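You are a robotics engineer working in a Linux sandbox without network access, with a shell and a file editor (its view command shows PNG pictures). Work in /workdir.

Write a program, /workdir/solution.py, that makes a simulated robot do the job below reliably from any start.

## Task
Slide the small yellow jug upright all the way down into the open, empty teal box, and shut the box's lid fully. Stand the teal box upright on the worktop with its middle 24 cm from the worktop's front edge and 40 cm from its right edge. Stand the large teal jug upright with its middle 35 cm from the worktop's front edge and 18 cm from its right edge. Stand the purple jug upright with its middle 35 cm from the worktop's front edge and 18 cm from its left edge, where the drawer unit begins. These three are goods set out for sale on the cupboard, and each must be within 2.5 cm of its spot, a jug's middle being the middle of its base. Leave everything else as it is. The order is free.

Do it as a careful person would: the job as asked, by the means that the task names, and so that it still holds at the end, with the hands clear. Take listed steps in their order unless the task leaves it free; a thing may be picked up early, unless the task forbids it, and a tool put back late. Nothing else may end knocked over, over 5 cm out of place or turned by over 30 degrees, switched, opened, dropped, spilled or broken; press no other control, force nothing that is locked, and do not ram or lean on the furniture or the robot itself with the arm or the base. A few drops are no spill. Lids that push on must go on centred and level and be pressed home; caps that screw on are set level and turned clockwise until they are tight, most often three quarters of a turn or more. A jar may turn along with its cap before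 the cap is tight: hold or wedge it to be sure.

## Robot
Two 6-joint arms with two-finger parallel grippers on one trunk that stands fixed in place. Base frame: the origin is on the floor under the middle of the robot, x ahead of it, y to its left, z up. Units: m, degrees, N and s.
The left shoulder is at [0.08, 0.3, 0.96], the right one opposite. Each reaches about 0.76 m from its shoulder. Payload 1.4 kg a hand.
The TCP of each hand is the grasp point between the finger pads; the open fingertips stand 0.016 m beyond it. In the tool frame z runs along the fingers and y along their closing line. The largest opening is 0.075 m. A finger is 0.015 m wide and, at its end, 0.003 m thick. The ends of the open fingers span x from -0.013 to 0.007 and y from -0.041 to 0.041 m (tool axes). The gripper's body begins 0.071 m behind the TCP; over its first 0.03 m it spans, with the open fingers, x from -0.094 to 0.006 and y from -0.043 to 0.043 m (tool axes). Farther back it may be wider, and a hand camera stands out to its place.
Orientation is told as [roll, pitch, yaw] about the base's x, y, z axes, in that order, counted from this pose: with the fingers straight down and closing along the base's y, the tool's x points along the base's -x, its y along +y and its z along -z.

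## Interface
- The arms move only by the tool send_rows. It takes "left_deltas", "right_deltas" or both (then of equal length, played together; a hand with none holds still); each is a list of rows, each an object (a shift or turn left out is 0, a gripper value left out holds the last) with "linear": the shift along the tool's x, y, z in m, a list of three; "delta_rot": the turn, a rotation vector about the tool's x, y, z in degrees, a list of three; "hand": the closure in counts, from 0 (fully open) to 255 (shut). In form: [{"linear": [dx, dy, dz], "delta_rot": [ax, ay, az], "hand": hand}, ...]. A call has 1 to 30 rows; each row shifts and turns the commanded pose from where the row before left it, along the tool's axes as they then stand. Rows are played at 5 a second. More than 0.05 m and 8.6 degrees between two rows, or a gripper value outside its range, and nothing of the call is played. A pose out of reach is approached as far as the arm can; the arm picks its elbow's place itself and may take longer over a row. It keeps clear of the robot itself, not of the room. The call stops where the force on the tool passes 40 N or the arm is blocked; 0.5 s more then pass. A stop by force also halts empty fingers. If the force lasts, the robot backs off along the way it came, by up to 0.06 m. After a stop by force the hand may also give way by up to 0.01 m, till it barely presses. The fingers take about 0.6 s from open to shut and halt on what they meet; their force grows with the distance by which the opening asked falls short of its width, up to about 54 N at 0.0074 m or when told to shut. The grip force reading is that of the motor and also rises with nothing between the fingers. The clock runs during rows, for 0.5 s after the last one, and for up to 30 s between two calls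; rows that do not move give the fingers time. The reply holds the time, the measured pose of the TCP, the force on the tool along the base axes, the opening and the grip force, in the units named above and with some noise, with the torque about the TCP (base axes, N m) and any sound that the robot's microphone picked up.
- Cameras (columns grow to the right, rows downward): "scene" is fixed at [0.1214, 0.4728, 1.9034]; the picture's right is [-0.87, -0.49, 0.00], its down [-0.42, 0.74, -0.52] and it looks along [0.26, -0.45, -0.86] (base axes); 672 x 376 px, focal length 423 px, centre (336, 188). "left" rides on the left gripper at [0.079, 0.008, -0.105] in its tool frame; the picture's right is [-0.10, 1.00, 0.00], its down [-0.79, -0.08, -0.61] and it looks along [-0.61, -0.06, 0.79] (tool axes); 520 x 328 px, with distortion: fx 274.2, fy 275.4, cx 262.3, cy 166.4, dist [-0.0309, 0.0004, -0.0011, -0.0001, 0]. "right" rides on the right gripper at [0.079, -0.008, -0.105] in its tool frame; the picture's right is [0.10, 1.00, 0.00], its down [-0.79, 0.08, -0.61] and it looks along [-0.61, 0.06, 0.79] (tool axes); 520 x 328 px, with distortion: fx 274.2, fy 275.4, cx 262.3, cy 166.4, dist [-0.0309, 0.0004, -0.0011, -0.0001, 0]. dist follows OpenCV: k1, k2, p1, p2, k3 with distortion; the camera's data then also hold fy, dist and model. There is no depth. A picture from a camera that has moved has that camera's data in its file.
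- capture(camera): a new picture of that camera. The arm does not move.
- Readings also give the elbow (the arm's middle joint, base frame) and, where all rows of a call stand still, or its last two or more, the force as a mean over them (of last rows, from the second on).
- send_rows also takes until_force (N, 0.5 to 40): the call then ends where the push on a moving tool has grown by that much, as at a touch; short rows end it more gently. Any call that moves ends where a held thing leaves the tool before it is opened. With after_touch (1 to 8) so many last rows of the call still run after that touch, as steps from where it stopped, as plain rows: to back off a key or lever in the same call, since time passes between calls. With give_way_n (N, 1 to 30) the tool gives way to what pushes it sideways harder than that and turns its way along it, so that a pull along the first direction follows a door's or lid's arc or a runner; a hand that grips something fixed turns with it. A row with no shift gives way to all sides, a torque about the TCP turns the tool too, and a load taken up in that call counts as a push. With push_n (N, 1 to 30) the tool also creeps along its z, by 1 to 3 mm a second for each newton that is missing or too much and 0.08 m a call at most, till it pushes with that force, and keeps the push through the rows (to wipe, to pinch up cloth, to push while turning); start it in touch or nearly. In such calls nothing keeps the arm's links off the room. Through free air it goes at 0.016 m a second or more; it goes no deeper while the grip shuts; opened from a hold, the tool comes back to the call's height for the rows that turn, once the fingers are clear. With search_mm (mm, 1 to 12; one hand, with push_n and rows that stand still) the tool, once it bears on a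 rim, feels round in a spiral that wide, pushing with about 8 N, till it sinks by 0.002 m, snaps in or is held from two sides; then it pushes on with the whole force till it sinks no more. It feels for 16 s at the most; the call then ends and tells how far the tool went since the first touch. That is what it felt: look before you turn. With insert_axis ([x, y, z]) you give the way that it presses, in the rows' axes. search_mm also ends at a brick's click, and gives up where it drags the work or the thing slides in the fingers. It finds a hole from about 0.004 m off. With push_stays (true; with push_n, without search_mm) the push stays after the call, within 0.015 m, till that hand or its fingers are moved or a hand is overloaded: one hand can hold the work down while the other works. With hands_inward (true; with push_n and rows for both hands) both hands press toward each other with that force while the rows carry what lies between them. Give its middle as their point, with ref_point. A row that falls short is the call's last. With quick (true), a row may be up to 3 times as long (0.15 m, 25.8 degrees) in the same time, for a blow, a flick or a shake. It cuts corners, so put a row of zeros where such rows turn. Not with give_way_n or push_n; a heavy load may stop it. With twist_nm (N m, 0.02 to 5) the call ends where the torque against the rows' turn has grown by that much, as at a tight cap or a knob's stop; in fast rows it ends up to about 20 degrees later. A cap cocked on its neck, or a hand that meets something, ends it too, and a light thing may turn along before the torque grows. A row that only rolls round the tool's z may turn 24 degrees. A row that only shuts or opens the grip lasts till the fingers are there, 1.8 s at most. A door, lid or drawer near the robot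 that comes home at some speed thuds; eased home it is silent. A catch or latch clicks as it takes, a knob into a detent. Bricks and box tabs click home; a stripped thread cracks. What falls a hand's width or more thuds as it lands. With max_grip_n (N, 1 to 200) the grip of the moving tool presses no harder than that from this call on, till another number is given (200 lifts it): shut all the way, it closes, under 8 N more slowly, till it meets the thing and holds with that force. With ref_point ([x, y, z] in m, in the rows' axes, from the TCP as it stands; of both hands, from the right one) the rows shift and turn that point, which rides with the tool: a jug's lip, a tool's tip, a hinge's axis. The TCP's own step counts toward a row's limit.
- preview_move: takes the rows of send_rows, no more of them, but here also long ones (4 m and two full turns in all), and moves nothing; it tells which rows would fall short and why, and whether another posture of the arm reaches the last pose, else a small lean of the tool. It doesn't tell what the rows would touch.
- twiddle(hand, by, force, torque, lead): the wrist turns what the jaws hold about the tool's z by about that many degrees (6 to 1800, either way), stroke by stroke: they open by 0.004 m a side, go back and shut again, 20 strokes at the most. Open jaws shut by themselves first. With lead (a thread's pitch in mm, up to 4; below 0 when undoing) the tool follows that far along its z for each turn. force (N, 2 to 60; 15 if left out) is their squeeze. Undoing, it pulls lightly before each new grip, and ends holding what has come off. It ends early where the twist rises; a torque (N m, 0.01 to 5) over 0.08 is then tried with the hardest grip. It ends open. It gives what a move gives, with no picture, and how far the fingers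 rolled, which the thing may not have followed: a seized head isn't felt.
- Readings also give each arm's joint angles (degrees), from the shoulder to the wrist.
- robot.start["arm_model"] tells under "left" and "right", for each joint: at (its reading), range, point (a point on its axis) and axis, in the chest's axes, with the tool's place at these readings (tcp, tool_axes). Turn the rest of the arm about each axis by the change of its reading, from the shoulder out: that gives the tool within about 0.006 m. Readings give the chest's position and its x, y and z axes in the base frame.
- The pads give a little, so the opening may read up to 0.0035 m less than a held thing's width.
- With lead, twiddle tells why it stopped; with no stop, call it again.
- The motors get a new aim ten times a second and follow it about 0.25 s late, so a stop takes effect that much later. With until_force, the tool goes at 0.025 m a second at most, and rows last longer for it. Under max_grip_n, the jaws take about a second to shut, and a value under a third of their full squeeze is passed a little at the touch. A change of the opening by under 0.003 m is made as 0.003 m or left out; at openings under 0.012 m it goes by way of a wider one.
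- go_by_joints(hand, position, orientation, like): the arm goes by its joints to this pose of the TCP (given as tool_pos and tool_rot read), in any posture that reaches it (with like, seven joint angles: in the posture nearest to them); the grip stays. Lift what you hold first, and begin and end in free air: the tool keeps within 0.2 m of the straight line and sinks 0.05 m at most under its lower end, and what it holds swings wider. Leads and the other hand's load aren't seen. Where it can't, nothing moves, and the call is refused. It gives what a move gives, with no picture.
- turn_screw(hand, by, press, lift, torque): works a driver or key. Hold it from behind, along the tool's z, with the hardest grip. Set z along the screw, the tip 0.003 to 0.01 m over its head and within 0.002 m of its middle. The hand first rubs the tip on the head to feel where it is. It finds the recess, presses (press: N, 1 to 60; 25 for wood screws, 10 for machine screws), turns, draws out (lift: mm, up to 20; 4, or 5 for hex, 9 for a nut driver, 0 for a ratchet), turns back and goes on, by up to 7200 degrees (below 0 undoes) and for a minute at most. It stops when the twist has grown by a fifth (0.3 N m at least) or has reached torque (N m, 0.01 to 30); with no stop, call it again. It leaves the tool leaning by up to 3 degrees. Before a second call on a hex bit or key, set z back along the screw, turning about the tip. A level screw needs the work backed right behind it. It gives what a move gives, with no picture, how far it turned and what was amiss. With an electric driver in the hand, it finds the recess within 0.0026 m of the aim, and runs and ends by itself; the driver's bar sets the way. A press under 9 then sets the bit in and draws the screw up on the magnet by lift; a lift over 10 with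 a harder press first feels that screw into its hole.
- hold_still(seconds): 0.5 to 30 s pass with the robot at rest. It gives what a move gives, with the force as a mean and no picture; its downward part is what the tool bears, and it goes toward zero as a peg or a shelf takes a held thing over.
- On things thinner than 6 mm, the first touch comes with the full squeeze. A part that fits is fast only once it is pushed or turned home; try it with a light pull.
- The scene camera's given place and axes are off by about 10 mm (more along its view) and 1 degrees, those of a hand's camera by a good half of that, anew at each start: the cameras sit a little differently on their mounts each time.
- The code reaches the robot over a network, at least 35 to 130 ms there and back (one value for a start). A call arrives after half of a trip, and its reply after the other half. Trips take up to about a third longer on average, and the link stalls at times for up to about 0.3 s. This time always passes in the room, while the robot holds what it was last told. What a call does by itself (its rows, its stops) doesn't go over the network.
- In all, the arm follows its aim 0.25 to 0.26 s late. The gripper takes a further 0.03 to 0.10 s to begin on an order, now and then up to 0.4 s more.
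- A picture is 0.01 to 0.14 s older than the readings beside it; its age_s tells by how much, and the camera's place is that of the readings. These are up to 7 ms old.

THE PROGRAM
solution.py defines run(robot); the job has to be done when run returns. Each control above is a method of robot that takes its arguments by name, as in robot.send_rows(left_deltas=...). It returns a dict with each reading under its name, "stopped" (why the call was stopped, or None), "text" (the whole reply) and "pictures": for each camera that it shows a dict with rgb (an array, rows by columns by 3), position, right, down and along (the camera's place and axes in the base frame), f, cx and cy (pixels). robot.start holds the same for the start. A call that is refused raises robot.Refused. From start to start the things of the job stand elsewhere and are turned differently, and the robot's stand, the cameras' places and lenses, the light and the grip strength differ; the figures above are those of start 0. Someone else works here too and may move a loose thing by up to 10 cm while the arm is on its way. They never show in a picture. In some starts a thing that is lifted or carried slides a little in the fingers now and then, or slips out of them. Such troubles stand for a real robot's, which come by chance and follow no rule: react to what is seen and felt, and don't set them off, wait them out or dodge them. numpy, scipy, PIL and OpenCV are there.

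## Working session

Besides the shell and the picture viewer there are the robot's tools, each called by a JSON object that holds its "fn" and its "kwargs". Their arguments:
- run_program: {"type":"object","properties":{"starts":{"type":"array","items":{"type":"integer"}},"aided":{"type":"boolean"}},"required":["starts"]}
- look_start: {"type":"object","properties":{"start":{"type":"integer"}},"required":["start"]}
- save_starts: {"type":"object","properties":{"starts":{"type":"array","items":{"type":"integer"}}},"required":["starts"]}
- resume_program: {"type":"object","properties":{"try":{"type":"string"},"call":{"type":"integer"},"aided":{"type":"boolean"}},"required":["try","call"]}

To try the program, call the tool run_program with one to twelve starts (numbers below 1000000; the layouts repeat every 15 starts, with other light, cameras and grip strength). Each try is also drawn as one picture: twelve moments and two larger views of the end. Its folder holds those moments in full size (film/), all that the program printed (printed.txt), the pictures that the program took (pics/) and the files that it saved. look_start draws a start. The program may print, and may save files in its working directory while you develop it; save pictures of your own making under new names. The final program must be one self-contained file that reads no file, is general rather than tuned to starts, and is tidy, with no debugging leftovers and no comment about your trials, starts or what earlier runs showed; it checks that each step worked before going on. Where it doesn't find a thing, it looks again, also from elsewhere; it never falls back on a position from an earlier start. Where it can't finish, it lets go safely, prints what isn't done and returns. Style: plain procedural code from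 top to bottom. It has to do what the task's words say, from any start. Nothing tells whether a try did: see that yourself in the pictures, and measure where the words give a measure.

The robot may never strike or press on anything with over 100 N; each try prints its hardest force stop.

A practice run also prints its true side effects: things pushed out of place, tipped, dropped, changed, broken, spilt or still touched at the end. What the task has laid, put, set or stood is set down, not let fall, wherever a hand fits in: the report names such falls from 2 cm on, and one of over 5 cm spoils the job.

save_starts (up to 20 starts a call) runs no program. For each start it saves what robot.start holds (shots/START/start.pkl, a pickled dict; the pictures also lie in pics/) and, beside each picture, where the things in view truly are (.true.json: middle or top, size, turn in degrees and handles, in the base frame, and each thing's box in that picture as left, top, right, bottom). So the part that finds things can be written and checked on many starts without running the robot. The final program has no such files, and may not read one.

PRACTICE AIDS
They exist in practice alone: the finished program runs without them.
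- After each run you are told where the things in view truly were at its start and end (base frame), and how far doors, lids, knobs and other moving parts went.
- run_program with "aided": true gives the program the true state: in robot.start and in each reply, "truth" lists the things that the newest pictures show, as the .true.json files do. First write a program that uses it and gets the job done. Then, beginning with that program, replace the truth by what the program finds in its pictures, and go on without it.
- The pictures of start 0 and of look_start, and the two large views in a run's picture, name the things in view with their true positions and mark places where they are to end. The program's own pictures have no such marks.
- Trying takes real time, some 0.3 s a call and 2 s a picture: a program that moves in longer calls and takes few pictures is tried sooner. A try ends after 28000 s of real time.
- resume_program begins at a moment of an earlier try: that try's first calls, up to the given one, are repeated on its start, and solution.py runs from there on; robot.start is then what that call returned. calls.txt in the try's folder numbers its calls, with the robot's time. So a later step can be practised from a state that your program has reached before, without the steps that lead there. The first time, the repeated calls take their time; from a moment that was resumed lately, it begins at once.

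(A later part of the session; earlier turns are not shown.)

```bash
cd /workdir; cat src/c_motion.py
```

```text
# ---------------------------------------------------------------- planning
# A pose is (x, y, z, heading, tilt) of the TCP as it truly is; a path is a list of poses joined by straight lines.
POSE_SCALE = np.array([1, 1, 1, 0.003, 0.003])     # a degree counts as so many metres
ARM_BALLS = 17


def pose_of(point, heading, tilt):
    return np.array([*point, heading, tilt], float)


def pose_now(hand):
    point, axes = hand_pose(hand)
    heading = heading_of(np.cross(axes[:, 1], UP))
    return pose_of(point, heading, np.degrees(np.arctan2(axes[:, 2] @ direction(heading), -axes[2, 2])))


def shifted(pose, up=0.0, ahead=0.0, along=0.0):
    """Poses moved up, ahead (level) and along the fingers."""
    moved = np.array(pose, float)
    moved[..., :3] += up * UP + ahead * direction(moved[..., 3]) + along * tool_axes(moved[..., 3], moved[..., 4])[..., 2]
    return moved


def arm_balls(hand, q, gap):
    """Balls (centres, radii) that fill the fingers (the first eight), the gripper, its camera and the forearm."""
    finger = np.array([[0, 0.002, 0.01, 0.008], [-0.002, 0.004, -0.012, 0.01], [-0.008, 0.008, -0.035, 0.014],
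                       [-0.014, 0.012, -0.06, 0.02]]) + [0, gap / 2, 0, 0]
    balls = np.vstack([finger, finger * [1, -1, 1, 1],
                       [[-0.022, 0.028, -0.095, 0.03], [-0.022, -0.028, -0.095, 0.03], [-0.06, 0, -0.1, 0.042],
                        [-0.044, 0, -0.16, 0.045], [0.04, 0, -0.105, 0.014], [0.079, 0, -0.105, 0.02]]])
    point, axes, corners = arm_at(hand, q + np.degrees(world["x"][SLOT[hand]][:6]))
    forearm = corners[..., 1:2, :] + np.array([[0.4], [0.7], [1.0]]) * (corners[..., 2:3, :] - corners[..., 1:2, :])
    centres = np.concatenate([point[..., None, :] + balls[:, :3] @ np.swapaxes(axes, -1, -2), forearm], -2)
    return centres + world["x"][SLOT[hand]][12:15], np.r_[balls[:, 3], 0.04, 0.04, 0.045]


def thing_balls(name):
    """Balls (centres, radii) that fill a thing, in its own frame."""
    if name == "box":
        walls = np.vstack([lattice([-0.058, 0.058], [-0.037, 0.037], [0.02, 0.1, 0.175]),
                           lattice([0], [-0.033, 0.033], [0.02, 0.1, 0.175]),
                           lattice([-0.058, 0.058], [0], [0.02, 0.1, 0.175])])
        lid = lattice([-0.062, 0, 0.062], [0.045, 0.092], [-0.002]) @ lid_axes(world["lid"]).T + HINGE
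        return np.vstack([walls, lid]), np.r_[[0.021] * len(walls), [0.016] * len(lid)]
    radius, height, lid = JUGS[name]
    z = height * np.array([0.3, 0.56, 0.84])
    foot = (radius - 0.014) * direction(np.arange(0, 360, 40)) + 0.012 * UP
    return (np.vstack([np.outer(z, UP), foot, handle_line(name, 5)[1:]]),
            np.r_[np.maximum(jug_radius(name, z), lid) + 0.003, [0.016] * 9, [0.008] * 4])


def filled(hand, poses, gap):
    """Balls (centres, radii) that fill an arm and, after it, its load at these poses; and the joints' room."""
    axes = tool_axes(poses[..., 3], poses[..., 4])
    q, room = joints_to_read(hand, poses[..., :3], axes)
    centres, radii = arm_balls(hand, q, gap)
    for name, (holder, offset, turned) in world["held"].items():
        if holder == hand:
            points, sizes = thing_balls(name)
            points = poses[..., None, :3] + (offset + points @ turned.T) @ np.swapaxes(axes, -1, -2)
            centres, radii = np.concatenate([centres, points], -2), np.r_[radii, sizes]
    return centres, radii, room


def leeway(hand, poses, touching=None, gap=None):
    """For each pose: the least distance of the arm and its load from everything else, and the joints' room."""
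    centres, radii, room = filled(hand, poses, finger_gap(hand) if gap is None else gap)
    front = place_of("top")[0][0] if "top" in world["known"] else 0.3
    x, y, z = np.moveaxis(centres, -1, 0)
    over_top = np.hypot(np.maximum(z - TOP, 0), np.maximum(front - 0.02 - x, 0))
    over_top[..., ARM_BALLS:] = 1
    shoulders = [np.linalg.norm(centres - shoulder, axis=-1) - 0.075 for shoulder in world["shoulder"].values()]
    gaps = np.minimum.reduce([over_top, front + DEPTH - x, np.hypot(x + 0.02, y) - 0.09, *shoulders]) - radii
    for name in others(*world["held"]):
        distance = distance_to(name, centres) - radii
        if name == touching:
            distance[..., :8] = 1
        gaps = np.minimum(gaps, distance)
    other = OTHER[hand]
    for centre, radius in zip(*(part[[2, 6, 8, 9, 11, 13, 15, 16]] for part in
                                arm_balls(other, joints_for(other, *read_pose(other)), finger_gap(other)))):
        gaps = np.minimum(gaps, np.linalg.norm(centres - centre, axis=-1) - radii - radius - 0.035)
    return gaps.min(-1), room


def in_reach(hand, poses):
    """Ask the robot whether a hand can go through these poses without meeting the robot itself."""
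    poses, rows, (point, axes) = np.array(poses), [], world["command"][hand]
    q = joints_to_read(hand, poses[:, :3], tool_axes(poses[:, 3], poses[:, 4]))[0]
    for target, target_axes in zip(*arm_at(hand, q)[:2]):
        rows.append({"linear": ((target - point) @ axes).tolist(),
                     "delta_rot": np.degrees(turn_vector(axes.T @ target_axes)).tolist()})
        point, axes = target, target_axes
    return "fall short" not in world["robot"].preview_move(**{hand + "_deltas": rows})["text"]


def waypoints(hand, start, goal, level):
    """Poses that a path may lead through. A level path keeps its load over the worktop; any load stays upright."""
    spread = np.random.default_rng(0).random((2400, 5))
    ends = np.where(spread[:, :1] < 0.5, start, goal)
    if level:
        front, right, _ = place_of("top")[0]
        nodes = [front + 0.04, right + 0.06, goal[2], -80, goal[4]] + spread * [0.33, WIDTH - 0.12, 0, 160, 0]
        nodes[:, 3] = np.where(spread[:, 2] < 0.7, ends[:, 3] + nodes[:, 3] / 3, nodes[:, 3])
        for _, offset, _ in world["held"].values():
            nodes[:, :2] -= (tool_axes(nodes[:, 3], nodes[:, 4]) @ offset)[:, :2]
        return nodes
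    nodes = [0.18, SIDE[hand] * 0.2 - 0.42, 0.98, -80, 10] + spread * [0.5, 0.84, 0.32, 160, 65]
    nodes[::2] = (ends + (spread[::-1] - [0.75, 0.5, 0.2, 0.5, 0.4]) * [0.24, 0.16, 0.18, 40, 30])[::2]
    if any(holder == hand for holder, _, _ in world["held"].values()):
        nodes[:, 2] = np.clip(nodes[:, 2], min(start[2], goal[2]) + 0.02, max(start[2], goal[2]) + 0.005)
        nodes[:, 4] = start[4] + (goal[4] - start[4]) * ramp(nodes[:, 2], start[2], goal[2] + 1e-6)
    return nodes


def route(hand, start, goal, level=False, gap=None):
    """A short path between two poses that keeps well clear of everything, or None."""
    ends = leeway(hand, np.array([start, goal]), gap=gap)[0]
    least, steps = min(0.008, ends.min() - 0.003), np.linspace(0, 1, 17)[:, None]

    def costs(origin, targets):
        gaps, room = leeway(hand, origin + steps * (targets - origin)[:, None], gap=gap)
        length = np.linalg.norm((targets - origin) * POSE_SCALE, axis=1)
        tight = np.mean(ramp(gaps, 0.035, 0) ** 2, axis=1)
        blocked = (gaps.min(1) < least) | (room[:, 2:].min(1) < 1)
        return np.where(blocked, np.inf, 0.04 + length * (1 + 10 * tight)), tight

    cost, tight = costs(start, goal[None])
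    if cost[0] < np.inf and tight[0] < 0.03 + 0.3 * ramp(ends.min(), 0.035, 0) ** 2:
        return [goal]
    nodes = waypoints(hand, start, goal, level)
    gaps, room = leeway(hand, nodes, gap=gap)
    nodes = np.vstack([start, goal, nodes[(gaps > 0.012) & (room > 3)][:300]])
    remaining = 1.4 * np.linalg.norm((nodes - goal) * POSE_SCALE, axis=1)
    best, parent, waiting = np.r_[0, np.full(len(nodes) - 1, np.inf)], {}, np.ones(len(nodes), bool)
    while True:
        ranks = np.where(waiting, best + remaining, np.inf)
        node = ranks.argmin()
        if ranks[node] == np.inf:
            return None
        if node == 1:
            break
        waiting[node] = False
        near = np.argsort(np.linalg.norm((nodes - nodes[node]) * POSE_SCALE, axis=1) + 9 * ~waiting)[:50]
        near = np.union1d(near[waiting[near]], [1])
        for target, cost in zip(near, best[node] + costs(nodes[node], nodes[near])[0]):
            if cost < best[target]:
                best[target], parent[target] = cost, node
    path = [1]
    while parent[path[0]]:
        path.insert(0, parent[path[0]])
    return list(nodes[path])


# ---------------------------------------------------------------- moving
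def follow_loads():
    """Move the estimate of a held thing along with its hand; it may have slid or swung in the fingers."""
    for name, (hand, offset, turned) in world["held"].items():
        point, axes = hand_pose(hand)
        lean = np.cross(UP, axes @ turned[:, 2])
        world["x"][SLOT[name]] = *(point + axes @ offset), *lean[:2], np.radians(heading_of(axes @ turned[:, 0]))
        shifts = np.c_[axes.T * [[0.005], [0.002], [0.005]], np.zeros((3, 3))]
        swings = axes.T * [[0.02], [0.07], [0.02]]
        doubts = np.vstack([shifts, np.c_[np.cross(swings, axes @ offset), swings]])
        world["cover"] = loosened(world["cover"], name, np.zeros(6))
        world["cover"][SLOT[name], SLOT[name]] = doubts.T @ doubts


def hold_at(name, point, axes):
    """How a thing would sit in a hand with this pose: its middle and its axes in the tool's frame."""
    return (place_of(name)[0] - point) @ axes, axes.T @ axes_of(name)


def note_hold(hand, name):
    world["held"][name] = hand, *hold_at(name, *hand_pose(hand))


def play(hand, rows, **options):
    """Send rows and keep track of the commanded pose; tells whether they all ran."""
    for first in range(0, len(rows), 30):
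        world["reading"] = world["robot"].send_rows(**{hand + "_deltas": rows[first:first + 30]}, **options)
        follow_loads()
        if world["reading"]["stopped"] or any("out of reach" in key for key in world["reading"]):
            world["command"][hand] = read_pose(hand)
            return False
    point, axes = world["command"][hand]
    for row in rows:
        point, axes = point + axes @ row.get("linear", [0, 0, 0]), axes @ turn(np.radians(row.get("delta_rot", [0, 0, 0])))
    world["command"][hand] = point, axes
    return True


def command_poses(hand, points, axes_list, **options):
    """Take the commanded pose through these poses, a row each where the step allows it."""
    rows, (point, axes) = [], world["command"][hand]
    for target, target_axes in zip(points, axes_list):
        shift, spin = target - point, turn_vector(axes.T @ target_axes)
        parts = int(max(np.linalg.norm(shift) / 0.045, np.linalg.norm(spin) / 0.14)) + 1
        for _ in range(parts):
            rows.append({"linear": (shift @ axes / parts).tolist(), "delta_rot": np.degrees(spin / parts).tolist()})
            axes = axes @ turn(spin / parts)
        point = target
    return play(hand, rows, **options)


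def strain(hand):
    """How far each joint's command lies ahead of its reading (degrees): the soft joints trail under load."""
    return joints_for(hand, *world["command"][hand]) - joints_for(hand, *read_pose(hand))


def drive(hand, path, speed=0.15, ahead=None, **options):
    """Take a hand along a path, starting and ending gently, with the command so far ahead as to make up for the
    joints' present strain; tells whether nothing stopped it."""
    path = np.array([pose_now(hand), *path])
    marks = np.r_[0, np.cumsum(np.linalg.norm(np.diff(path, axis=0) * POSE_SCALE, axis=1) + 1e-6)]
    count = int(np.ceil(marks[-1] / (0.2 * speed)))
    weights = np.minimum(1, np.minimum(np.arange(count + 2) + 1, count + 2 - np.arange(count + 2)) / 3) if count > 1 else [1]
    shares = np.cumsum(weights) / np.sum(weights)
    poses = np.stack([np.interp(shares * marks[-1], marks, column) for column in path.T], 1)
    q = joints_to_read(hand, poses[:, :3], tool_axes(poses[:, 3], poses[:, 4]))[0]
    q = q + np.clip(strain(hand) if ahead is None else ahead, -4, 4)
    return command_poses(hand, *arm_at(hand, np.clip(q, JOINTS_LOW, JOINTS_HIGH))[:2], **options)


def relax(hand):
    """Bring the command back to where the hand is, so that it presses on nothing."""
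    command_poses(hand, *([part] for part in read_pose(hand)))


def settle(hand, goal, within=0.0015):
    """Make up for the soft joints, in free air, till the hand is at its goal."""
    for _ in range(3):
        if np.linalg.norm((pose_now(hand) - goal) * POSE_SCALE * [1, 1, 1, 0.3, 0.3]) < within or not drive(hand, [goal]):
            break


def go(hand, goal, speed=0.17, within=0.004):
    """Take a hand to a pose by a clear path."""
    path = route(hand, pose_now(hand), goal)
    if path is None:
        raise Trouble(f"there is no clear way for the {hand} hand")
    if not drive(hand, path, speed) and np.linalg.norm(pose_now(hand)[:3] - goal[:3]) > 0.015:
        raise Trouble(f"the {hand} hand was stopped on its way")
    settle(hand, goal, within)


def set_fingers(hand, gap, force=200):
    """Open the fingers to this gap, or shut them (0) with at most this force; returns the gap they end at."""
    play(hand, [{"hand": int(round(255 * (1 - gap / 0.075)))}, {}, {}], max_grip_n=force)
    return finger_gap(hand)
```

View /workdir/runs/025_start262/film.png

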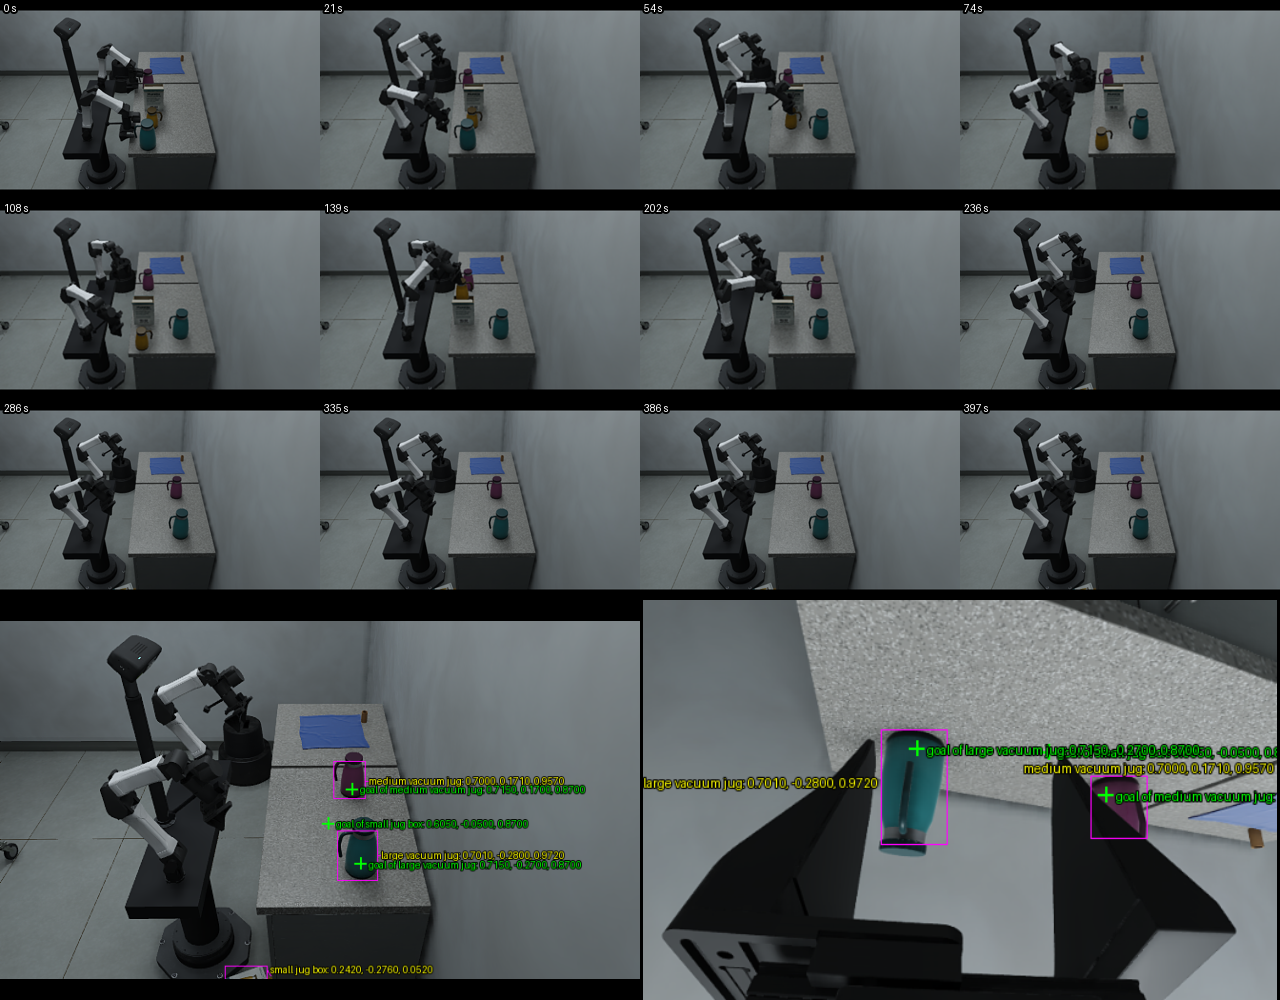

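```bash
cd /workdir; wc runs/025_start262/log.txt; cut -c1-200 runs/025_start262/log.txt | head -150
```

```text
  470  2986 26269 runs/025_start262/log.txt
  #2 t2 l6 (0.240,0.299,0.996,0.0,11.3) F0,1,-1 g75.0/0  S0.4,-0.6,-0.5,0.4,0.2,0.4
  #3 t4 l7 (0.240,0.203,1.082,-29.6,27.6) F-1,1,-4 g75.0/0  S-0.4,-0.0,-0.6,0.5,-0.0,0.1
  #5 t5 l5 (0.256,0.171,1.148,-25.4,41.4) F2,1,1 g75.0/0  S-0.0,0.3,-0.8,-0.2,-0.0,0.0
  #7 t7 l6 (0.242,0.300,1.126,-12.0,34.6) F0,-1,2 g75.0/0  S-0.2,0.7,-0.0,0.3,-0.1,-0.1
  #10 t9 r6 (0.240,-0.300,0.996,0.1,11.4) F-1,-1,-2 g75.0/0  S-0.1,-0.4,-0.6,0.4,-0.0,-0.0
  #11 t11 r7 (0.238,-0.202,1.082,29.7,27.5) F1,-1,-1 g75.0/0  S0.1,0.4,-0.7,0.2,0.0,-0.1
  #13 t13 r5 (0.259,-0.170,1.150,25.4,41.4) F1,-2,-4 g75.0/0  S0.1,0.1,-0.2,-0.6,0.4,0.1
  #15 t15 r6 (0.244,-0.302,1.124,11.4,34.4) F1,1,1 g75.0/0  S0.2,0.2,0.1,0.6,-0.1,-0.1
LOOK 8 s  |
LOOK 8 l  |
LOOK 8 r  |
LOOK 8 l  |
LOOK 8 r  |
LOOK 8 l  |
LOOK 8 r  |
LOOK 8 s te65/69 pu58/77 ye51/72 bo29/76 | te(0.493,-0.376,0.870,-180,t0) pu(0.484,0.284,0.870,-180,t0) ye(0.521,-0.183,0.870,-180,t0) bo(0.533,0.031,0.870,4,t0)
LOOK 8 l te26/100 pu81/86 ye72/77 bo75/90 | te(0.489,-0.379,0.870,-180,t0) pu(0.478,0.289,0.870,-180,t0) ye(0.515,-0.188,0.870,-180,t0) bo(0.528,0.025,0.870,1,t0)
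LOOK 8 r te54/95 pu33/97 ye84/89 bo73/94 | te(0.490,-0.375,0.870,-180,t0)
LOOK 8 l te58/67 pu57/79 ye74/85 bo103/94 |
LOOK 8 r pu81/86 ye69/86 bo81/87 |
LOOK 8 l pu77/87 bo77/99 |
LOOK 8 r te34/94 ye46/98 bo97/86 |
LOOK 8 s to101/101 |
LOOK 8 l to47/100 |
LOOK 8 r to27/100 |
LOOK 8 l to24/92 |
LOOK 8 r to30/100 |
LOOK 8 l to38/97 |
LOOK 8 r to37/100 |
  #20 t21 r7 (0.349,-0.373,1.042,0.5,41.3) F2,-0,3 g75.0/0  S-0.1,0.0,0.8,-0.6,-0.2,0.2
LOOK 9 r te71/86 ye70/84 | ye(0.514,-0.187,0.870,-6,t0)
  #22 t23 r6 (0.369,-0.375,0.984,0.1,61.4) F4,-0,2 g75.0/0  S0.1,-0.5,0.7,-0.7,0.1,0.5
LOOK 10 r te57/70 ye75/86 |
  #24 t24 r1 (0.369,-0.374,0.988,0.1,62.3) F2,0,2 g75.0/0  S0.1,-0.3,0.5,-0.3,0.2,0.4
  #25 t26 r7 (0.404,-0.373,0.961,0.0,61.5) F-4,1,-1 g75.0/0  S0.1,0.0,-0.5,-0.3,0.2,0.5
  #26 t27 r1 (0.409,-0.375,0.968,0.1,62.3) F-4,2,-2 g75.0/0  S0.3,-0.0,-0.1,-0.3,0.5,0.5
  #27 t27 r1 (0.410,-0.375,0.968,-0.2,62.3) F1,-1,-0 g75.0/0  S0.2,-0.1,0.3,-0.3,0.2,0.4
  #28 t28 r1 (0.410,-0.374,0.968,-0.2,62.3) F3,-1,2 g75.0/0  S0.0,-0.1,0.5,-0.2,-0.1,0.2
  #29 t30 r3 (0.409,-0.374,0.967,-0.1,62.2) F2,-1,2 g11.8/57  S0.1,-0.1,0.4,-0.3,0.1,0.2
  #30 t34 r20 (0.635,-0.290,0.967,9.2,62.2) F-7,-0,0 g11.8/57  S0.4,1.0,-0.8,0.2,-0.3,-0.3
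  #31 t35 r1 (0.639,-0.287,0.966,9.2,62.2) F-7,-1,0 g11.8/57  S0.6,0.9,-0.8,0.2,-0.0,-0.4
  #32 t36 r1 (0.638,-0.289,0.967,9.1,62.3) F-1,0,0 g11.8/57  S0.2,0.2,-0.2,0.1,0.1,0.0
  #33 t37 r3 (0.638,-0.288,0.967,9.1,62.3) F1,-0,1 g74.8/0  S0.1,0.2,-0.2,0.1,0.0,-0.0
  #34 t39 r6 (0.604,-0.293,0.985,8.8,62.3) F8,0,0 g74.8/0  S-0.1,-1.0,0.7,0.4,-0.3,-0.6
  #35 t42 r14 (0.236,-0.298,1.116,12.4,32.9) F-0,-1,-5 g74.8/0  S-0.6,0.1,-0.7,0.6,-0.3,-0.6
LOOK 11 r te70/84 pu47/85 ye88/94 bo52/95 to46/100 | te(0.716,-0.277,0.870,-171,t0)
LOOK 12 s te77/82 pu59/78 ye66/70 bo28/74 to101/101 |
  #40 t46 r8 (0.373,-0.189,1.044,0.5,41.5) F-1,-2,-1 g74.8/0  S0.1,0.6,-0.3,-0.5,0.6,0.2
LOOK 13 r te42/86 ye68/79 bo37/100 to20/100 |
  #42 t48 r7 (0.479,-0.186,1.049,-0.8,45.0) F-6,-2,-2 g74.8/0  S-0.2,0.6,-0.8,-0.2,-0.3,-0.5
LOOK 14 r te47/94 ye41/72 to18/100 |
  #44 t51 r7 (0.510,-0.187,1.019,-0.2,44.9) F-4,-1,-2 g74.8/0  S-0.3,0.7,-0.7,-0.5,-0.6,-0.6
  #45 t52 r3 (0.511,-0.186,1.019,0.2,45.1) F-2,0,1 g62.8/57  S-0.2,0.6,-0.8,-0.1,-0.3,-0.2
  #46 t53 r4 (0.510,-0.187,1.021,0.2,43.6) F-3,-1,-5 g62.8/57  S-0.0,-0.2,-1.4,-0.2,0.0,0.1
  #47 t54 r1 (0.507,-0.187,1.022,0.1,43.1) F-1,-1,-6 g62.8/57  S0.1,-0.8,-1.6,-1.2,0.3,0.1
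  #48 t55 r1 (0.506,-0.186,1.023,0.2,42.9) F-4,-2,-7 g62.8/57  S0.1,-1.5,-1.5,-2.8,0.6,0.1
  #49 t56 r1 (0.511,-0.186,1.028,0.1,44.5) F-2,-1,-7 g62.8/57  S0.1,-2.0,-1.4,-3.0,0.8,0.2
  #50 t59 r14 (0.447,-0.384,1.039,18.6,45.8) F-5,3,-6 g62.8/57  S-0.3,-0.4,-1.9,-1.7,-1.2,-0.5
  #51 t60 r4 (0.445,-0.381,1.039,18.9,45.7) F1,-2,-3 g62.8/57  S0.2,-1.2,-0.9,-2.2,-0.9,0.3
  #52 t62 r6 (0.444,-0.383,1.019,18.5,45.1) F3,-2,6 g62.8/56  S0.1,-0.2,1.0,-1.2,-0.6,-0.0
  #53 t63 r1 (0.444,-0.383,1.019,18.5,45.0) F-1,-0,0 g62.8/56  S-0.0,-0.1,0.1,-0.1,-0.1,0.0
  #54 t64 r3 (0.444,-0.383,1.019,18.5,45.0) F-1,0,-0 g74.8/0  S-0.0,-0.1,0.1,-0.1,-0.1,0.0
  #55 t66 r6 (0.415,-0.393,1.044,18.1,44.3) F0,1,-2 g74.8/0  S-0.3,-0.6,-0.6,0.5,-0.6,-0.4
  #56 t68 r9 (0.239,-0.300,1.122,12.8,33.9) F1,-2,1 g74.8/0  S0.9,-0.2,-0.5,0.4,1.0,0.9
LOOK 15 r te76/88 pu45/85 ye71/91 bo60/94 to31/100 | ye(0.448,-0.383,0.870,12,t0)
LOOK 16 s te77/82 pu59/78 ye59/63 bo29/76 to101/101 |
  #61 t72 l10 (0.342,0.064,1.052,-11.9,40.9) F-3,6,-5 g75.0/0  S-0.2,0.6,-0.8,-0.3,-0.4,-0.1
LOOK 17 l te26/96 bo44/90 to29/100 |
  #63 t74 l3 (0.342,0.063,1.052,-12.0,41.0) F-1,3,-2 g30.2/0  S-0.1,0.5,-0.6,-0.2,-0.3,-0.1
  #64 t78 l12 (0.495,0.076,1.089,0.2,57.9) F-5,4,-2 g30.2/0  S0.3,0.8,-1.2,-0.0,-0.2,-0.0
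LOOK 18 l bo37/100 |
  #66 t79 l1 (0.499,0.077,1.090,0.7,58.2) F-3,2,-2 g30.2/0  S0.2,0.7,-1.1,0.1,0.0,0.1
  #67 t80 l7 (0.513,0.076,1.056,0.9,58.9) F-2,1,2 g30.2/0  S0.3,0.5,0.5,-0.5,0.6,0.4
  #68 t81 l1 (0.511,0.077,1.046,0.1,57.6) F1,-3,3 g30.2/0  S0.1,0.3,0.9,-0.9,0.0,0.3
  #69 t83 l3 (0.511,0.077,1.046,0.2,57.6) F-2,1,1 g2.5/58  S0.2,0.3,0.8,-0.8,0.2,0.3
  #70 t84 l4 (0.510,0.076,1.047,0.1,57.4) F-3,3,-3 g2.5/56  S0.1,0.1,-0.3,0.0,-0.3,0.3
  #71 t85 l1 (0.508,0.079,1.050,0.4,57.1) F-1,0,-2 g2.3/57  S0.1,-0.1,-0.6,-0.7,-0.2,0.1
  #72 t86 l1 (0.509,0.079,1.051,0.3,57.5) F-1,1,-0 g2.3/57  S0.0,-0.2,-0.9,-1.0,-0.2,-0.3
  #73 t86 l1 (0.510,0.078,1.052,0.4,57.5) F-2,3,-3 g2.3/57  S0.0,-0.4,-1.0,-1.3,-0.1,-0.4
  #74 t90 l15 (0.433,-0.075,1.061,0.3,58.3) F-3,7,-5 g2.3/58  S-0.1,-0.1,-0.6,-1.0,-0.6,-0.5
  #75 t91 l1 (0.433,-0.073,1.058,0.3,58.3) F3,-4,1 g2.3/57  S-0.1,-0.7,-0.2,-0.7,-0.7,-0.3
  #76 t92 l5 (0.433,-0.075,1.048,-0.1,58.6) F0,-0,2 g2.5/57  S0.0,-0.0,0.6,0.1,-0.2,-0.4
  #77 t93 l1 (0.434,-0.075,1.048,0.0,58.6) F-2,3,-2 g2.5/57  S-0.0,-0.1,0.2,-0.1,0.0,0.1
  #78 t94 l3 (0.434,-0.075,1.048,0.0,58.6) F-2,3,-2 g30.4/0  S-0.0,-0.1,0.2,-0.2,0.0,0.1
  #79 t96 l6 (0.421,-0.073,1.092,-0.3,58.5) F-2,4,-3 g30.4/0  S-0.2,0.5,-0.5,0.2,-0.3,-0.3
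  #80 t100 l15 (0.242,0.298,1.118,-11.4,32.4) F1,-3,-2 g30.4/0  S1.4,-0.0,-0.6,0.5,1.2,1.3
  #81 t101 l3 (0.242,0.298,1.119,-11.8,32.6) F-1,-1,-3 g75.0/0  S0.8,0.0,-0.4,0.3,0.3,0.7
LOOK 19 l te27/68 pu81/88 bo80/86 to47/102 | bo(0.453,-0.128,0.870,0,t0)
LOOK 20 s te77/82 pu80/85 ye58/62 bo22/69 to87/96 |
  #85 t105 l11 (0.299,0.051,1.143,-47.5,41.7) F-2,3,-3 g75.0/0  S-0.1,0.4,-0.5,-0.3,0.2,0.3
LOOK 21 l te31/58 ye52/91 bo81/83 to27/100 |
  #88 t108 r7 (0.310,-0.406,1.044,9.3,41.5) F0,1,2 g74.8/0  S-0.1,0.3,0.2,-0.0,-0.4,-0.3
LOOK 22 r te69/95 ye67/79 bo33/97 to27/100 |
  #90 t110 r7 (0.407,-0.390,1.044,10.5,54.0) F1,-0,3 g74.8/0  S-0.0,0.4,-0.2,-0.1,0.1,0.1
LOOK 23 r te60/88 ye35/64 to20/100 |
  #92 t112 r7 (0.444,-0.385,1.021,10.1,54.1) F-0,-2,1 g74.8/0  S0.0,0.4,0.2,-0.3,0.1,0.2
  #93 t114 r3 (0.444,-0.385,1.020,10.0,54.1) F-0,0,2 g62.8/57  S-0.0,0.4,0.1,-0.2,0.0,0.1
  #94 t115 r4 (0.442,-0.384,1.022,9.9,53.1) F-5,2,-6 g63.0/57  S-0.1,0.1,-1.2,0.5,-0.2,0.2
  #95 t116 r1 (0.439,-0.383,1.023,9.8,52.2) F-3,2,-7 g63.0/57  S-0.1,-0.3,-1.6,-0.8,-0.5,0.2
  #96 t116 r1 (0.439,-0.384,1.024,9.9,52.2) F-4,2,-6 g63.0/57  S0.0,-0.8,-1.6,-2.4,-0.5,0.3
  #97 t117 r1 (0.441,-0.384,1.026,9.9,52.9) F-1,1,-7 g63.0/56  S0.1,-1.2,-1.6,-3.2,-0.6,0.4
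LOOK 24 r te32/70 ye42/95 to21/100 | ye(0.441,-0.382,0.875,12,t1)
LOOK 25 l te30/58 ye39/76 bo83/85 to25/96 |
  #100 t120 r7 (0.443,-0.383,1.084,10.0,54.1) F-3,1,-6 g63.0/57  S0.1,-0.6,-2.2,-2.0,-0.3,0.2
  #101 t132 r30 (0.433,-0.125,1.234,0.8,57.8) F-3,-2,-8 g63.0/57  S-0.2,0.5,-3.2,-2.5,0.6,-0.3
LOOK 26 r ye39/85 | ye(0.445,-0.124,1.084,3,t4)
LOOK 27 l ye52/76 bo83/88 to31/103 |
  #104 t134 r4 (0.444,-0.126,1.221,0.2,57.6) F4,4,2 g63.0/56  S-0.1,-1.0,-2.2,-2.8,0.9,-0.2
  #105 t136 r4 (0.441,-0.129,1.227,0.1,58.5) F-1,-1,-8 g63.0/57  S0.0,-1.4,-1.5,-2.9,1.2,-0.2
LOOK 28 r ye40/87 | ye(0.455,-0.128,1.078,2,t4)
LOOK 29 l te27/64 ye50/70 bo76/83 to31/100 | ye(0.461,-0.134,1.080,2,t7)
  #108 t138 r4 (0.439,-0.127,1.235,-0.2,56.9) F4,3,4 g63.0/57  S0.1,-0.7,-0.9,-3.0,0.6,0.4
  #109 t139 r4 (0.441,-0.122,1.226,0.1,55.7) F0,1,-0 g63.0/57  S0.0,-0.1,-2.1,-2.2,0.6,0.3
LOOK 30 r te28/82 ye40/89 | ye(0.450,-0.124,1.076,2,t3)
LOOK 31 l te25/62 ye48/69 bo76/83 to31/100 |
  #112 t141 r1 (0.444,-0.122,1.217,-0.0,55.6) F1,1,-2 g63.0/57  S0.1,-1.3,-1.9,-2.7,1.0,-0.3
  #113 t142 r4 (0.441,-0.124,1.226,0.2,57.0) F4,1,-1 g62.8/57  S-0.0,-1.6,-1.6,-2.9,1.0,-0.4
  #114 t143 r1 (0.441,-0.125,1.227,0.1,57.1) F1,1,-3 g62.8/57  S-0.0,-1.8,-1.3,-3.0,1.0,-0.4
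  #115 t145 r9 (0.439,-0.126,1.192,0.1,57.2) F3,3,4 g63.0/57  S-0.0,-1.8,-0.3,-3.8,1.0,-0.3
  #116 t149 r15 (0.436,-0.126,1.072,0.3,53.8) F2,4,-1 g63.0/57  S-0.2,-1.5,-0.9,-2.9,0.4,0.4
  #117 t152 r11 (0.449,-0.124,1.044,-0.1,47.5) F-5,-2,-4 g63.0/57  S-0.6,0.3,-1.4,-1.6,-0.4,0.2
  #118 t152 r1 (0.449,-0.123,1.043,-0.0,47.4) F-4,-3,-3 g63.0/57  S-0.1,-0.1,-0.0,-0.1,-0.0,-0.0
  #119 t154 r3 (0.449,-0.123,1.044,0.2,47.6) F-0,-0,1 g65.7/0  S-0.2,0.1,0.0,-0.0,-0.1,0.3
  #120 t156 r8 (0.442,-0.124,1.095,0.1,47.8) F-4,-3,-4 g67.8/0  S0.1,0.6,-1.1,1.0,0.3,0.2
  #121 t159 l11 (0.245,0.300,1.122,-12.1,33.8) F1,-2,1 g75.0/0  S-0.1,-0.1,0.0,0.8,-0.1,0.2
  #122 t161 r5 (0.413,-0.128,1.115,-0.0,36.0) F-1,1,1 g67.8/0  S-0.2,0.3,-0.5,0.4,-0.5,0.2
LOOK 32 r bo52/91 to17/100 |
  #124 t164 r11 (0.243,-0.299,1.122,11.3,33.8) F1,2,4 g67.8/0  S-0.4,0.2,-0.2,1.0,-0.5,-0.9
  #125 t165 r3 (0.241,-0.298,1.122,11.5,33.3) F-0,0,-1 g74.8/0  S-0.6,0.1,-0.1,0.5,-0.5,-0.8
  #128 t167 l6 (0.334,0.282,1.042,2.6,41.9) F-1,1,2 g75.0/0  S-0.2,0.3,0.1,0.1,-0.4,-0.1
LOOK 33 l te28/100 pu68/72 to15/100 |
  #130 t169 l7 (0.363,0.287,0.970,0.2,61.3) F3,-1,3 g75.0/0  S0.2,-0.2,0.1,-0.2,0.1,0.3
LOOK 34 l te34/100 pu79/84 to17/94 |
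  #132 t170 l1 (0.363,0.288,0.973,0.1,62.0) F4,-0,3 g75.0/0  S0.5,-0.2,0.2,-0.2,0.6,0.3
  #133 t172 l7 (0.398,0.290,0.946,0.2,61.3) F-3,-1,-0 g75.0/0  S0.3,0.1,-0.9,-0.1,0.5,0.4
  #134 t173 l1 (0.404,0.289,0.954,-0.1,62.4) F-3,-2,-3 g75.0/0  S-0.1,0.1,-0.7,0.1,0.1,0.3
  #135 t174 l1 (0.405,0.289,0.952,0.0,62.1) F-2,0,1 g75.0/0  S-0.1,-0.2,-0.4,0.4,0.1,0.2
  #136 t176 l3 (0.405,0.288,0.953,0.1,62.1) F-2,1,-0 g11.8/57  S0.1,-0.3,-0.4,0.3,0.4,0.2
  #137 t181 l22 (0.641,0.169,0.953,3.0,61.9) F-10,4,1 g11.8/57  S-0.3,0.6,-0.8,-0.2,0.0,-0.0
  #138 t181 l1 (0.643,0.167,0.953,3.3,61.9) F-8,3,-0 g11.8/57  S-0.4,0.6,-0.8,-0.2,0.4,-0.0
  #139 t182 l1 (0.643,0.168,0.953,3.4,61.8) F-2,0,0 g11.8/57  S-0.2,0.0,0.1,-0.2,-0.2,-0.0
  #140 t184 l3 (0.643,0.168,0.953,3.4,61.8) F-4,2,-1 g75.0/0  S-0.1,0.0,0.1,-0.2,-0.1,0.0
  #141 t186 l6 (0.606,0.165,0.970,3.2,61.5) F7,-2,1 g75.0/0  S-0.2,-1.0,0.6,-0.0,-0.2,-0.3
  #142 t189 l15 (0.237,0.300,1.116,-11.6,33.0) F-0,-3,-5 g75.0/0  S-0.4,0.1,-0.9,0.4,-0.2,-0.1
LOOK 35 l te29/71 pu76/81 bo83/87 to46/100 | pu(0.714,0.172,0.870,-177,t0)
LOOK 36 s te77/82 pu79/84 bo25/78 to89/98 |
  #147 t193 r9 (0.273,-0.091,1.054,-12.2,41.0) F-1,-6,-4 g74.8/0  S0.4,0.9,-1.3,0.9,0.7,0.8
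LOOK 37 r pu59/87 bo47/90 to29/100 |
  #149 t194 r3 (0.272,-0.090,1.054,-12.7,41.5) F-0,-3,-2 g30.4/0  S0.2,0.5,-0.8,0.5,0.3,-0.1
  #150 t198 r12 (0.425,-0.073,1.096,-1.4,58.6) F-0,0,2 g30.4/0  S-0.1,0.8,-0.1,-0.1,-0.4,-0.5
```

```bash
cd /workdir; cut -c1-200 runs/025_start262/log.txt | sed -n 150,185p; for s in 253 254 209; do echo == $s; cat runs/025_start$s/printed.txt; grep -n "g2\.[0-9]/5\|g3\.[0-9]/5" runs/025_start$s/log.txt | tail -1; done
```

```text
  #150 t198 r12 (0.425,-0.073,1.096,-1.4,58.6) F-0,0,2 g30.4/0  S-0.1,0.8,-0.1,-0.1,-0.4,-0.5
  #151 t199 r1 (0.427,-0.073,1.090,-0.8,58.0) F-0,2,2 g30.4/0  S-0.1,0.8,-0.2,0.1,-0.2,-0.4
LOOK 38 r pu51/61 bo26/100 to10/100 |
  #153 t202 r7 (0.439,-0.073,1.048,-1.0,58.1) F-0,1,3 g30.4/0  S-0.3,0.6,0.1,-0.1,-0.7,-0.3
  #154 t203 r3 (0.440,-0.073,1.048,-0.9,58.1) F-1,1,2 g2.5/57  S-0.1,0.6,-0.0,0.1,-0.5,-0.1
  #155 t204 r1 (0.441,-0.073,1.049,-1.4,57.7) F-1,-1,-3 g2.5/57  S-0.0,0.0,-0.6,0.9,-0.5,-0.6
  #156 t204 r1 (0.440,-0.072,1.049,-1.2,57.6) F-1,-1,-5 g2.5/57  S-0.1,-0.6,-0.9,1.2,-0.6,-1.1
  #157 t205 r1 (0.440,-0.073,1.050,-0.8,57.3) F2,1,-4 g2.5/57  S0.0,-1.1,-1.1,1.3,-0.2,-1.1
  #158 t206 r1 (0.438,-0.072,1.051,-0.7,57.1) F2,1,-6 g2.5/57  S-0.0,-1.6,-1.0,0.7,0.1,-1.2
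  #159 t209 r14 (0.575,-0.004,1.053,4.6,56.0) F-10,-8,-9 g2.5/57  S-0.3,-0.5,-2.0,-1.6,0.5,-1.7
  #160 t211 r5 (0.590,0.000,1.053,5.1,55.8) F-12,-9,-10 g2.5/57  S-0.2,-0.7,-1.5,-2.1,0.9,-1.4
  #161 t212 r4 (0.590,0.001,1.052,4.9,56.2) F4,3,4 g2.5/56  S-0.1,-0.5,2.0,-1.0,-0.1,-0.3
  #162 t213 r1 (0.590,0.002,1.051,4.8,56.2) F-11,-9,-7 g2.5/56  S-0.1,-0.3,0.4,-0.2,-0.2,-0.1
  #163 t216 r3 (0.590,0.003,1.052,4.9,56.3) F-0,-0,-0 g30.4/0  S-0.2,-0.0,0.0,0.1,-0.1,-0.1
  #164 t218 r7 (0.576,-0.009,1.036,3.8,51.1) F-4,-2,7 g30.7/1  S0.0,2.7,4.1,6.0,-2.2,0.5
  #165 t222 r16 (0.225,-0.291,1.086,11.8,23.1) F2,1,-3 g30.4/0  thud, thud S-0.4,0.1,-1.0,0.8,-0.2,-0.7
  #166 t223 r4 (0.236,-0.301,1.118,11.7,32.3) F-0,1,-3 g30.4/0  S-0.5,0.4,-1.3,0.2,-0.7,-0.9
  #167 t224 r3 (0.237,-0.300,1.119,12.0,32.5) F-0,2,-2 g74.5/0  S-0.3,0.4,-1.1,0.2,-0.1,-0.5
LOOK 39 r te78/91 to58/100 | bo(0.602,-0.045,0.870,5,t0)
LOOK 40 s te77/82 pu67/85 to105/100 |
LOOK 41 l te27/93 pu78/83 to57/100 |
PRINT Trouble: the box is not to be seen where it was set down.
  #173 t227 l6 (0.240,0.200,1.082,-30.3,27.1) F2,1,3 g75.0/0  S-0.7,-0.1,-0.1,0.0,-0.4,-0.6
  #175 t228 l5 (0.257,0.171,1.147,-25.0,41.4) F0,3,-3 g75.0/0  S-0.6,0.4,-0.9,-0.2,-0.5,-0.4
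  #177 t230 l6 (0.244,0.299,1.125,-11.9,34.2) F-0,-2,0 g75.0/0  S0.2,0.1,0.2,0.4,0.2,0.2
  #180 t232 r6 (0.242,-0.200,1.085,30.2,28.0) F-1,-2,-0 g74.5/0  S0.2,0.4,-0.1,0.2,0.2,0.1
  #182 t234 r5 (0.259,-0.170,1.144,25.3,40.6) F2,-1,2 g74.5/0  S0.2,0.0,-0.7,-0.2,0.4,0.3
  #184 t236 r6 (0.245,-0.301,1.125,11.3,34.7) F1,1,1 g74.5/0  S-0.1,0.2,-0.3,1.1,-0.2,-0.5
LOOK 50 s te77/82 pu66/84 to105/100 |
LOOK 50 l te24/96 pu80/85 to55/100 |
LOOK 50 r te82/87 to54/100 |
LOOK 50 l pu81/91 to60/100 |
LOOK 50 r te83/88 pu52/66 to45/100 |
LOOK 50 l te32/86 pu24/100 to71/100 |
LOOK 50 r te43/100 pu36/51 to39/98 |
LOOK 50 s  |
== 253
Trouble: the box is 14.9 cm from its spot.
Done.
189:  #191 t258 r1 (0.636,-0.001,1.049,8.6,64.5) F1,0,0 g2.4/59  S0.0,0.0,-0.1,0.1,0.0,0.0
== 254
Trouble: the box is not to be seen where it was set down.
Done.
197:  #194 t273 r1 (0.634,-0.006,1.062,9.2,66.5) F-6,-3,-3 g2.4/59  S0.1,0.1,-0.2,0.2,-0.1,0.0
== 209
Trouble: the box is 1.6 cm from its spot.
Trouble: the box is not to be seen where it was set down.
Done.
232:  #231 t297 r4 (0.635,-0.010,1.050,10.8,64.6) F6,5,5 g2.4/58  S0.0,0.6,-0.4,0.5,0.3,-0.1
```

```bash
cd /workdir; cat src/d_look.py; cat src/z_dev.py
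```

```text
# ---------------------------------------------------------------- looking round
def home(hand):
    return np.array([0.24, 0.3 * SIDE[hand], 1.12, -12 * SIDE[hand], 33])


def go_home(hand):
    if np.linalg.norm((pose_now(hand) - home(hand)) * POSE_SCALE) > 0.03:
        go(hand, home(hand), within=0.02)
    if finger_gap(hand) < 0.073:
        set_fingers(hand, 0.075)


def vantage(hand, name, height, heading, distance):
    """A free pose from which a hand's camera sees a thing, as near as may be to this heading and distance."""
    point = place_of(name)[0] + height * UP
    off, farther, tilt = lattice([0, -12, 12, -25, 25, -40, 40, -60, 60], [0, -0.04, 0.05, 0.1, 0.18],
                                 [42, 34, 26, 50, 58]).T
    eyes = point - (distance + farther)[:, None] * tool_axes(heading + off, tilt + 30)[..., 2]
    poses = np.c_[eyes - tool_axes(heading + off, tilt) @ [0.079, 0, -0.105], heading + off, tilt]
    gaps, room = leeway(hand, poses, gap=0.075)
    cost = np.abs(off) / 25 + np.abs(farther) / 0.06 + np.abs(tilt - 42) / 16 + 8 * ramp(gaps, 0.04, 0.01)
    for other in others(name, *world["held"]):
        sight = eyes[:, None] + np.linspace(0, 0.9, 15)[:, None] * (point - eyes)[:, None]
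        cost += 4 * ramp(distance_to(other, sight).min(1), 0.035, -0.01)
    best = poses[np.argsort(cost + 99 * ((room < 6) | (gaps < 0.01)))[:8]]
    return next((pose for pose in best if in_reach(hand, [pose])), best[0])


def look(*cameras, at=None):
    """Take a picture with each camera and bring the estimate up to date; returns the things that were seen.
    A jug's handle is sought anew if the look is meant for that jug, or if it has been moved."""
    before = {name: place_of(name)[0] for name in JUGS}
    views = [study(take(camera)) for camera in cameras]
    seen = {name for view in views for name in view["fits"]}
    for name in seen & set(JUGS) - set(world["held"]):
        if name == at or np.linalg.norm(place_of(name)[0] - before[name]) > 0.012:
            find_handle(name, [view for view in views if name in view["fits"]])
    for name in seen & set(world["held"]):
        note_hold(world["held"][name][0], name)
    world["views"] = views
    return seen


def watch(hand, name):
    """Look at a thing with a free hand's camera and the scene's, and from nearer by if these don't show it."""
    if name in look(hand, "scene"):
        return
    go(hand, vantage(hand, name, 0.15, -48 * SIDE[hand], 0.45), within=0.02)
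    seen = look(hand)
    go_home(hand)
    if name not in seen:
        raise Lost(f"the {LABELS[name]} is not to be seen")


def survey():
    """Find the things and the worktop, and learn how the cameras and arms are off."""
    views = {hand: [] for hand in SIDE}
    for hand, side in SIDE.items():
        views[hand].append(take(hand))
        if pose_now(hand)[2] < 1.0:
            drive(hand, [np.array([0.24, 0.3 * side, 1.0, 0, 12])], 0.2)
        for pose in ([0.24, 0.2 * side, 1.08, -30 * side, 27], [0.26, 0.17 * side, 1.15, -25 * side, 42], home(hand)):
            drive(hand, [np.array(pose)], 0.2)
            views[hand].append(take(hand))
        if not world["known"]:
            learn_fingers(hand, views[hand])
    views = [take("scene"), *(views[hand][k] for k in (3, 2, 1) for hand in SIDE)]
    seen = {name for view in views for name in study(view)["fits"]}
    world["known"] &= seen | {"top"}
    spot_things(views)
    if not others():
        raise Lost("none of the things was found")
    spotted = others(*seen)
    seen |= {name for view in views for name in study(view, spotted)["fits"]}
    if "top" not in world["known"]:
        spot_worktop(views)
        for view in views:
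            study(view, ["top"])
    world["known"] &= seen | {"top"}
    for name in others("box"):
        find_handle(name, views, trust=0)
    if "box" in world["known"]:
        find_lid(views)
# ---- DEV ONLY
import pickle as _pk, time as _time, traceback as _tb
np.set_printoptions(precision=4,suppress=True,linewidth=250)
_log=[];_txt=open('log.txt','w')
def note(*a):
    _txt.write(' '.join(str(v) for v in a)+'\n');_txt.flush()
_N={'small vacuum jug':'yellow','medium vacuum jug':'purple','large vacuum jug':'teal','small jug box':'box'}
def _truth(tr):
    out={};d={o['name']:o for o in tr if 'centre' in o}
    for k,n in _N.items():
        if k in d:
            o=d[k];y=o['yaw'];c=np.array(o['centre'])
            if n!='box': c=c-0.0165*direction(y)
            else: y=wrap(y+180)
            out[n]=(np.array([c[0],c[1],o['foot_top_z'][0]]),y,o['tilt'])
    for k,n in (('small jug lid','ylid'),('medium jug lid','plid'),('large jug lid','tlid')):
        if k in d: out[n]=(np.array(d[k]['centre']),d[k]['yaw'],d[k]['tilt'])
    if 'small jug box lid' in d: out['lid']=d['small jug box lid']['now']
    return out
def est(): return ' '.join(f"{n[:2]}({place_of(n)[0][0]:.3f},{place_of(n)[0][1]:.3f},{place_of(n)[0][2]:.3f},{place_of(n)[1]:.0f})" for n in THINGS+('top',) if n in world['known'])
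def tru(): return ' '.join(f"lid={v}" if n=='lid' else f"{n[:2]}({v[0][0]:.3f},{v[0][1]:.3f},{v[0][2]:.3f},{v[1]:.0f},t{v[2]})" for n,v in world.get('truth',{}).items())
_was={}
def _news(r):
    out=[]
    for n,t in (_truth(r['truth']) if 'truth' in r else {}).items():
        if n in('plid','tlid','ylid'): continue
        v=np.array([t/1000]) if n=='lid' else np.r_[t[0],direction(t[1])[:2]*0.05,t[2]/1000]
        if n not in _was or np.abs(v-_was[n]).max()>0.003:
            _was[n]=v;out.append(f"T:lid={t}" if n=='lid' else f"T:{n[:2]}({t[0][0]:.3f},{t[0][1]:.3f},{t[0][2]:.3f},{wrap(t[1]):.0f},t{t[2]})")
    return out
class _Spy:
    def __init__(s,r): s.r=r;s.start=r.start
    def capture(s,camera):
        r=s.r.capture(camera=camera)
        if 'truth' in r: world['truth']=_truth(r['truth'])
        snap={k:(v.copy() if hasattr(v,'copy') else v) for k,v in world.items() if k not in('robot','reading','views')}
        _log.append((camera,r,{k:v for k,v in world['reading'].items() if k not in('pictures','text')},snap));s.n=getattr(s,'n',0)+1
        return r
    def send_rows(s,**k):
        r=s.r.send_rows(**k);s.n=getattr(s,'n',0)+1;world['reading']=r
        for h in SIDE:
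            if h+'_deltas' in k:
                extra=[(a+': '+str(b))[:70] for a,b in r.items() if ' ' in a and 'joint angles' not in a and 'chest' not in a and 'joints allow' not in a and not a.startswith(OTHER[h]) and 'mean force' not in a and 'stopped in' not in a]+[str(r[a]) for a in r if a.startswith('sound') or a.startswith('hear')];P=pose_now(h)
                note(f"  #{s.n} t{r['time']:.0f} {h[0]}{len(k[h+'_deltas'])} ({P[0]:.3f},{P[1]:.3f},{P[2]:.3f},{P[3]:.1f},{P[4]:.1f}) F"+','.join(f'{v:.0f}' for v in r.get(h+'_mean force',r[h+'_contact_force'])),f"g{r[h+'_finger_gap']*1000:.1f}/{r[h+'_gripper_force']:.0f}",(r['stopped'] or '')[:75],*extra,*_news(r))
        return r
    def __getattr__(s,a):
        if a=='n': raise AttributeError
        s.n=getattr(s,'n',0)+1
        return getattr(s.r,a)
_play=play
def play(hand,rows,**o):
    r=_play(hand,rows,**o)
    _txt.seek(_txt.tell()-1);note(' S'+','.join(f'{v:.1f}' for v in strain(hand)));return r
_study=study;_shown={}
def study(view,*a):
    v=_study(view,*a);out=[]
    for n in THINGS:
        if n in world['known']:
            p,h=place_of(n)
            if n not in _shown or np.linalg.norm(p-_shown[n][0])>0.004 or abs(wrap(h-_shown[n][1]))>4:
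                _shown[n]=(p,h);out.append(f"{n[:2]}({p[0]:.3f},{p[1]:.3f},{p[2]:.3f},{h:.0f},t{np.degrees(np.arccos(axes_of(n)[2,2])):.0f})")
    for n,t in world.get('truth',{}).items():
        k=f"lid={t}" if n=='lid' else f"{n[:2]}({t[0][0]:.3f},{t[0][1]:.3f},{t[0][2]:.3f},{wrap(t[1]):.0f},t{t[2]})"
        if _shown.get('T'+n)!=k and n not in('plid','tlid'): _shown['T'+n]=k;out.append('T:'+k)
    note('LOOK',len(_log)-1,v['camera'][0],' '.join(f"{k[:2]}{len(f['points'])}/{f['share']*100:.0f}" for k,f in v['fits'].items()),'|',*out)
    return v
_print=print
def print(*a): _print(*a);note('PRINT',*a)
_run=run
def run(robot):
    t=_time.time()
    try: _run(_Spy(robot))
    except Exception: note(_tb.format_exc());print(_tb.format_exc()[-600:])
    finally:
        _pk.dump(_log,open('log.pkl','wb'));note('real',_time.time()-t)
```

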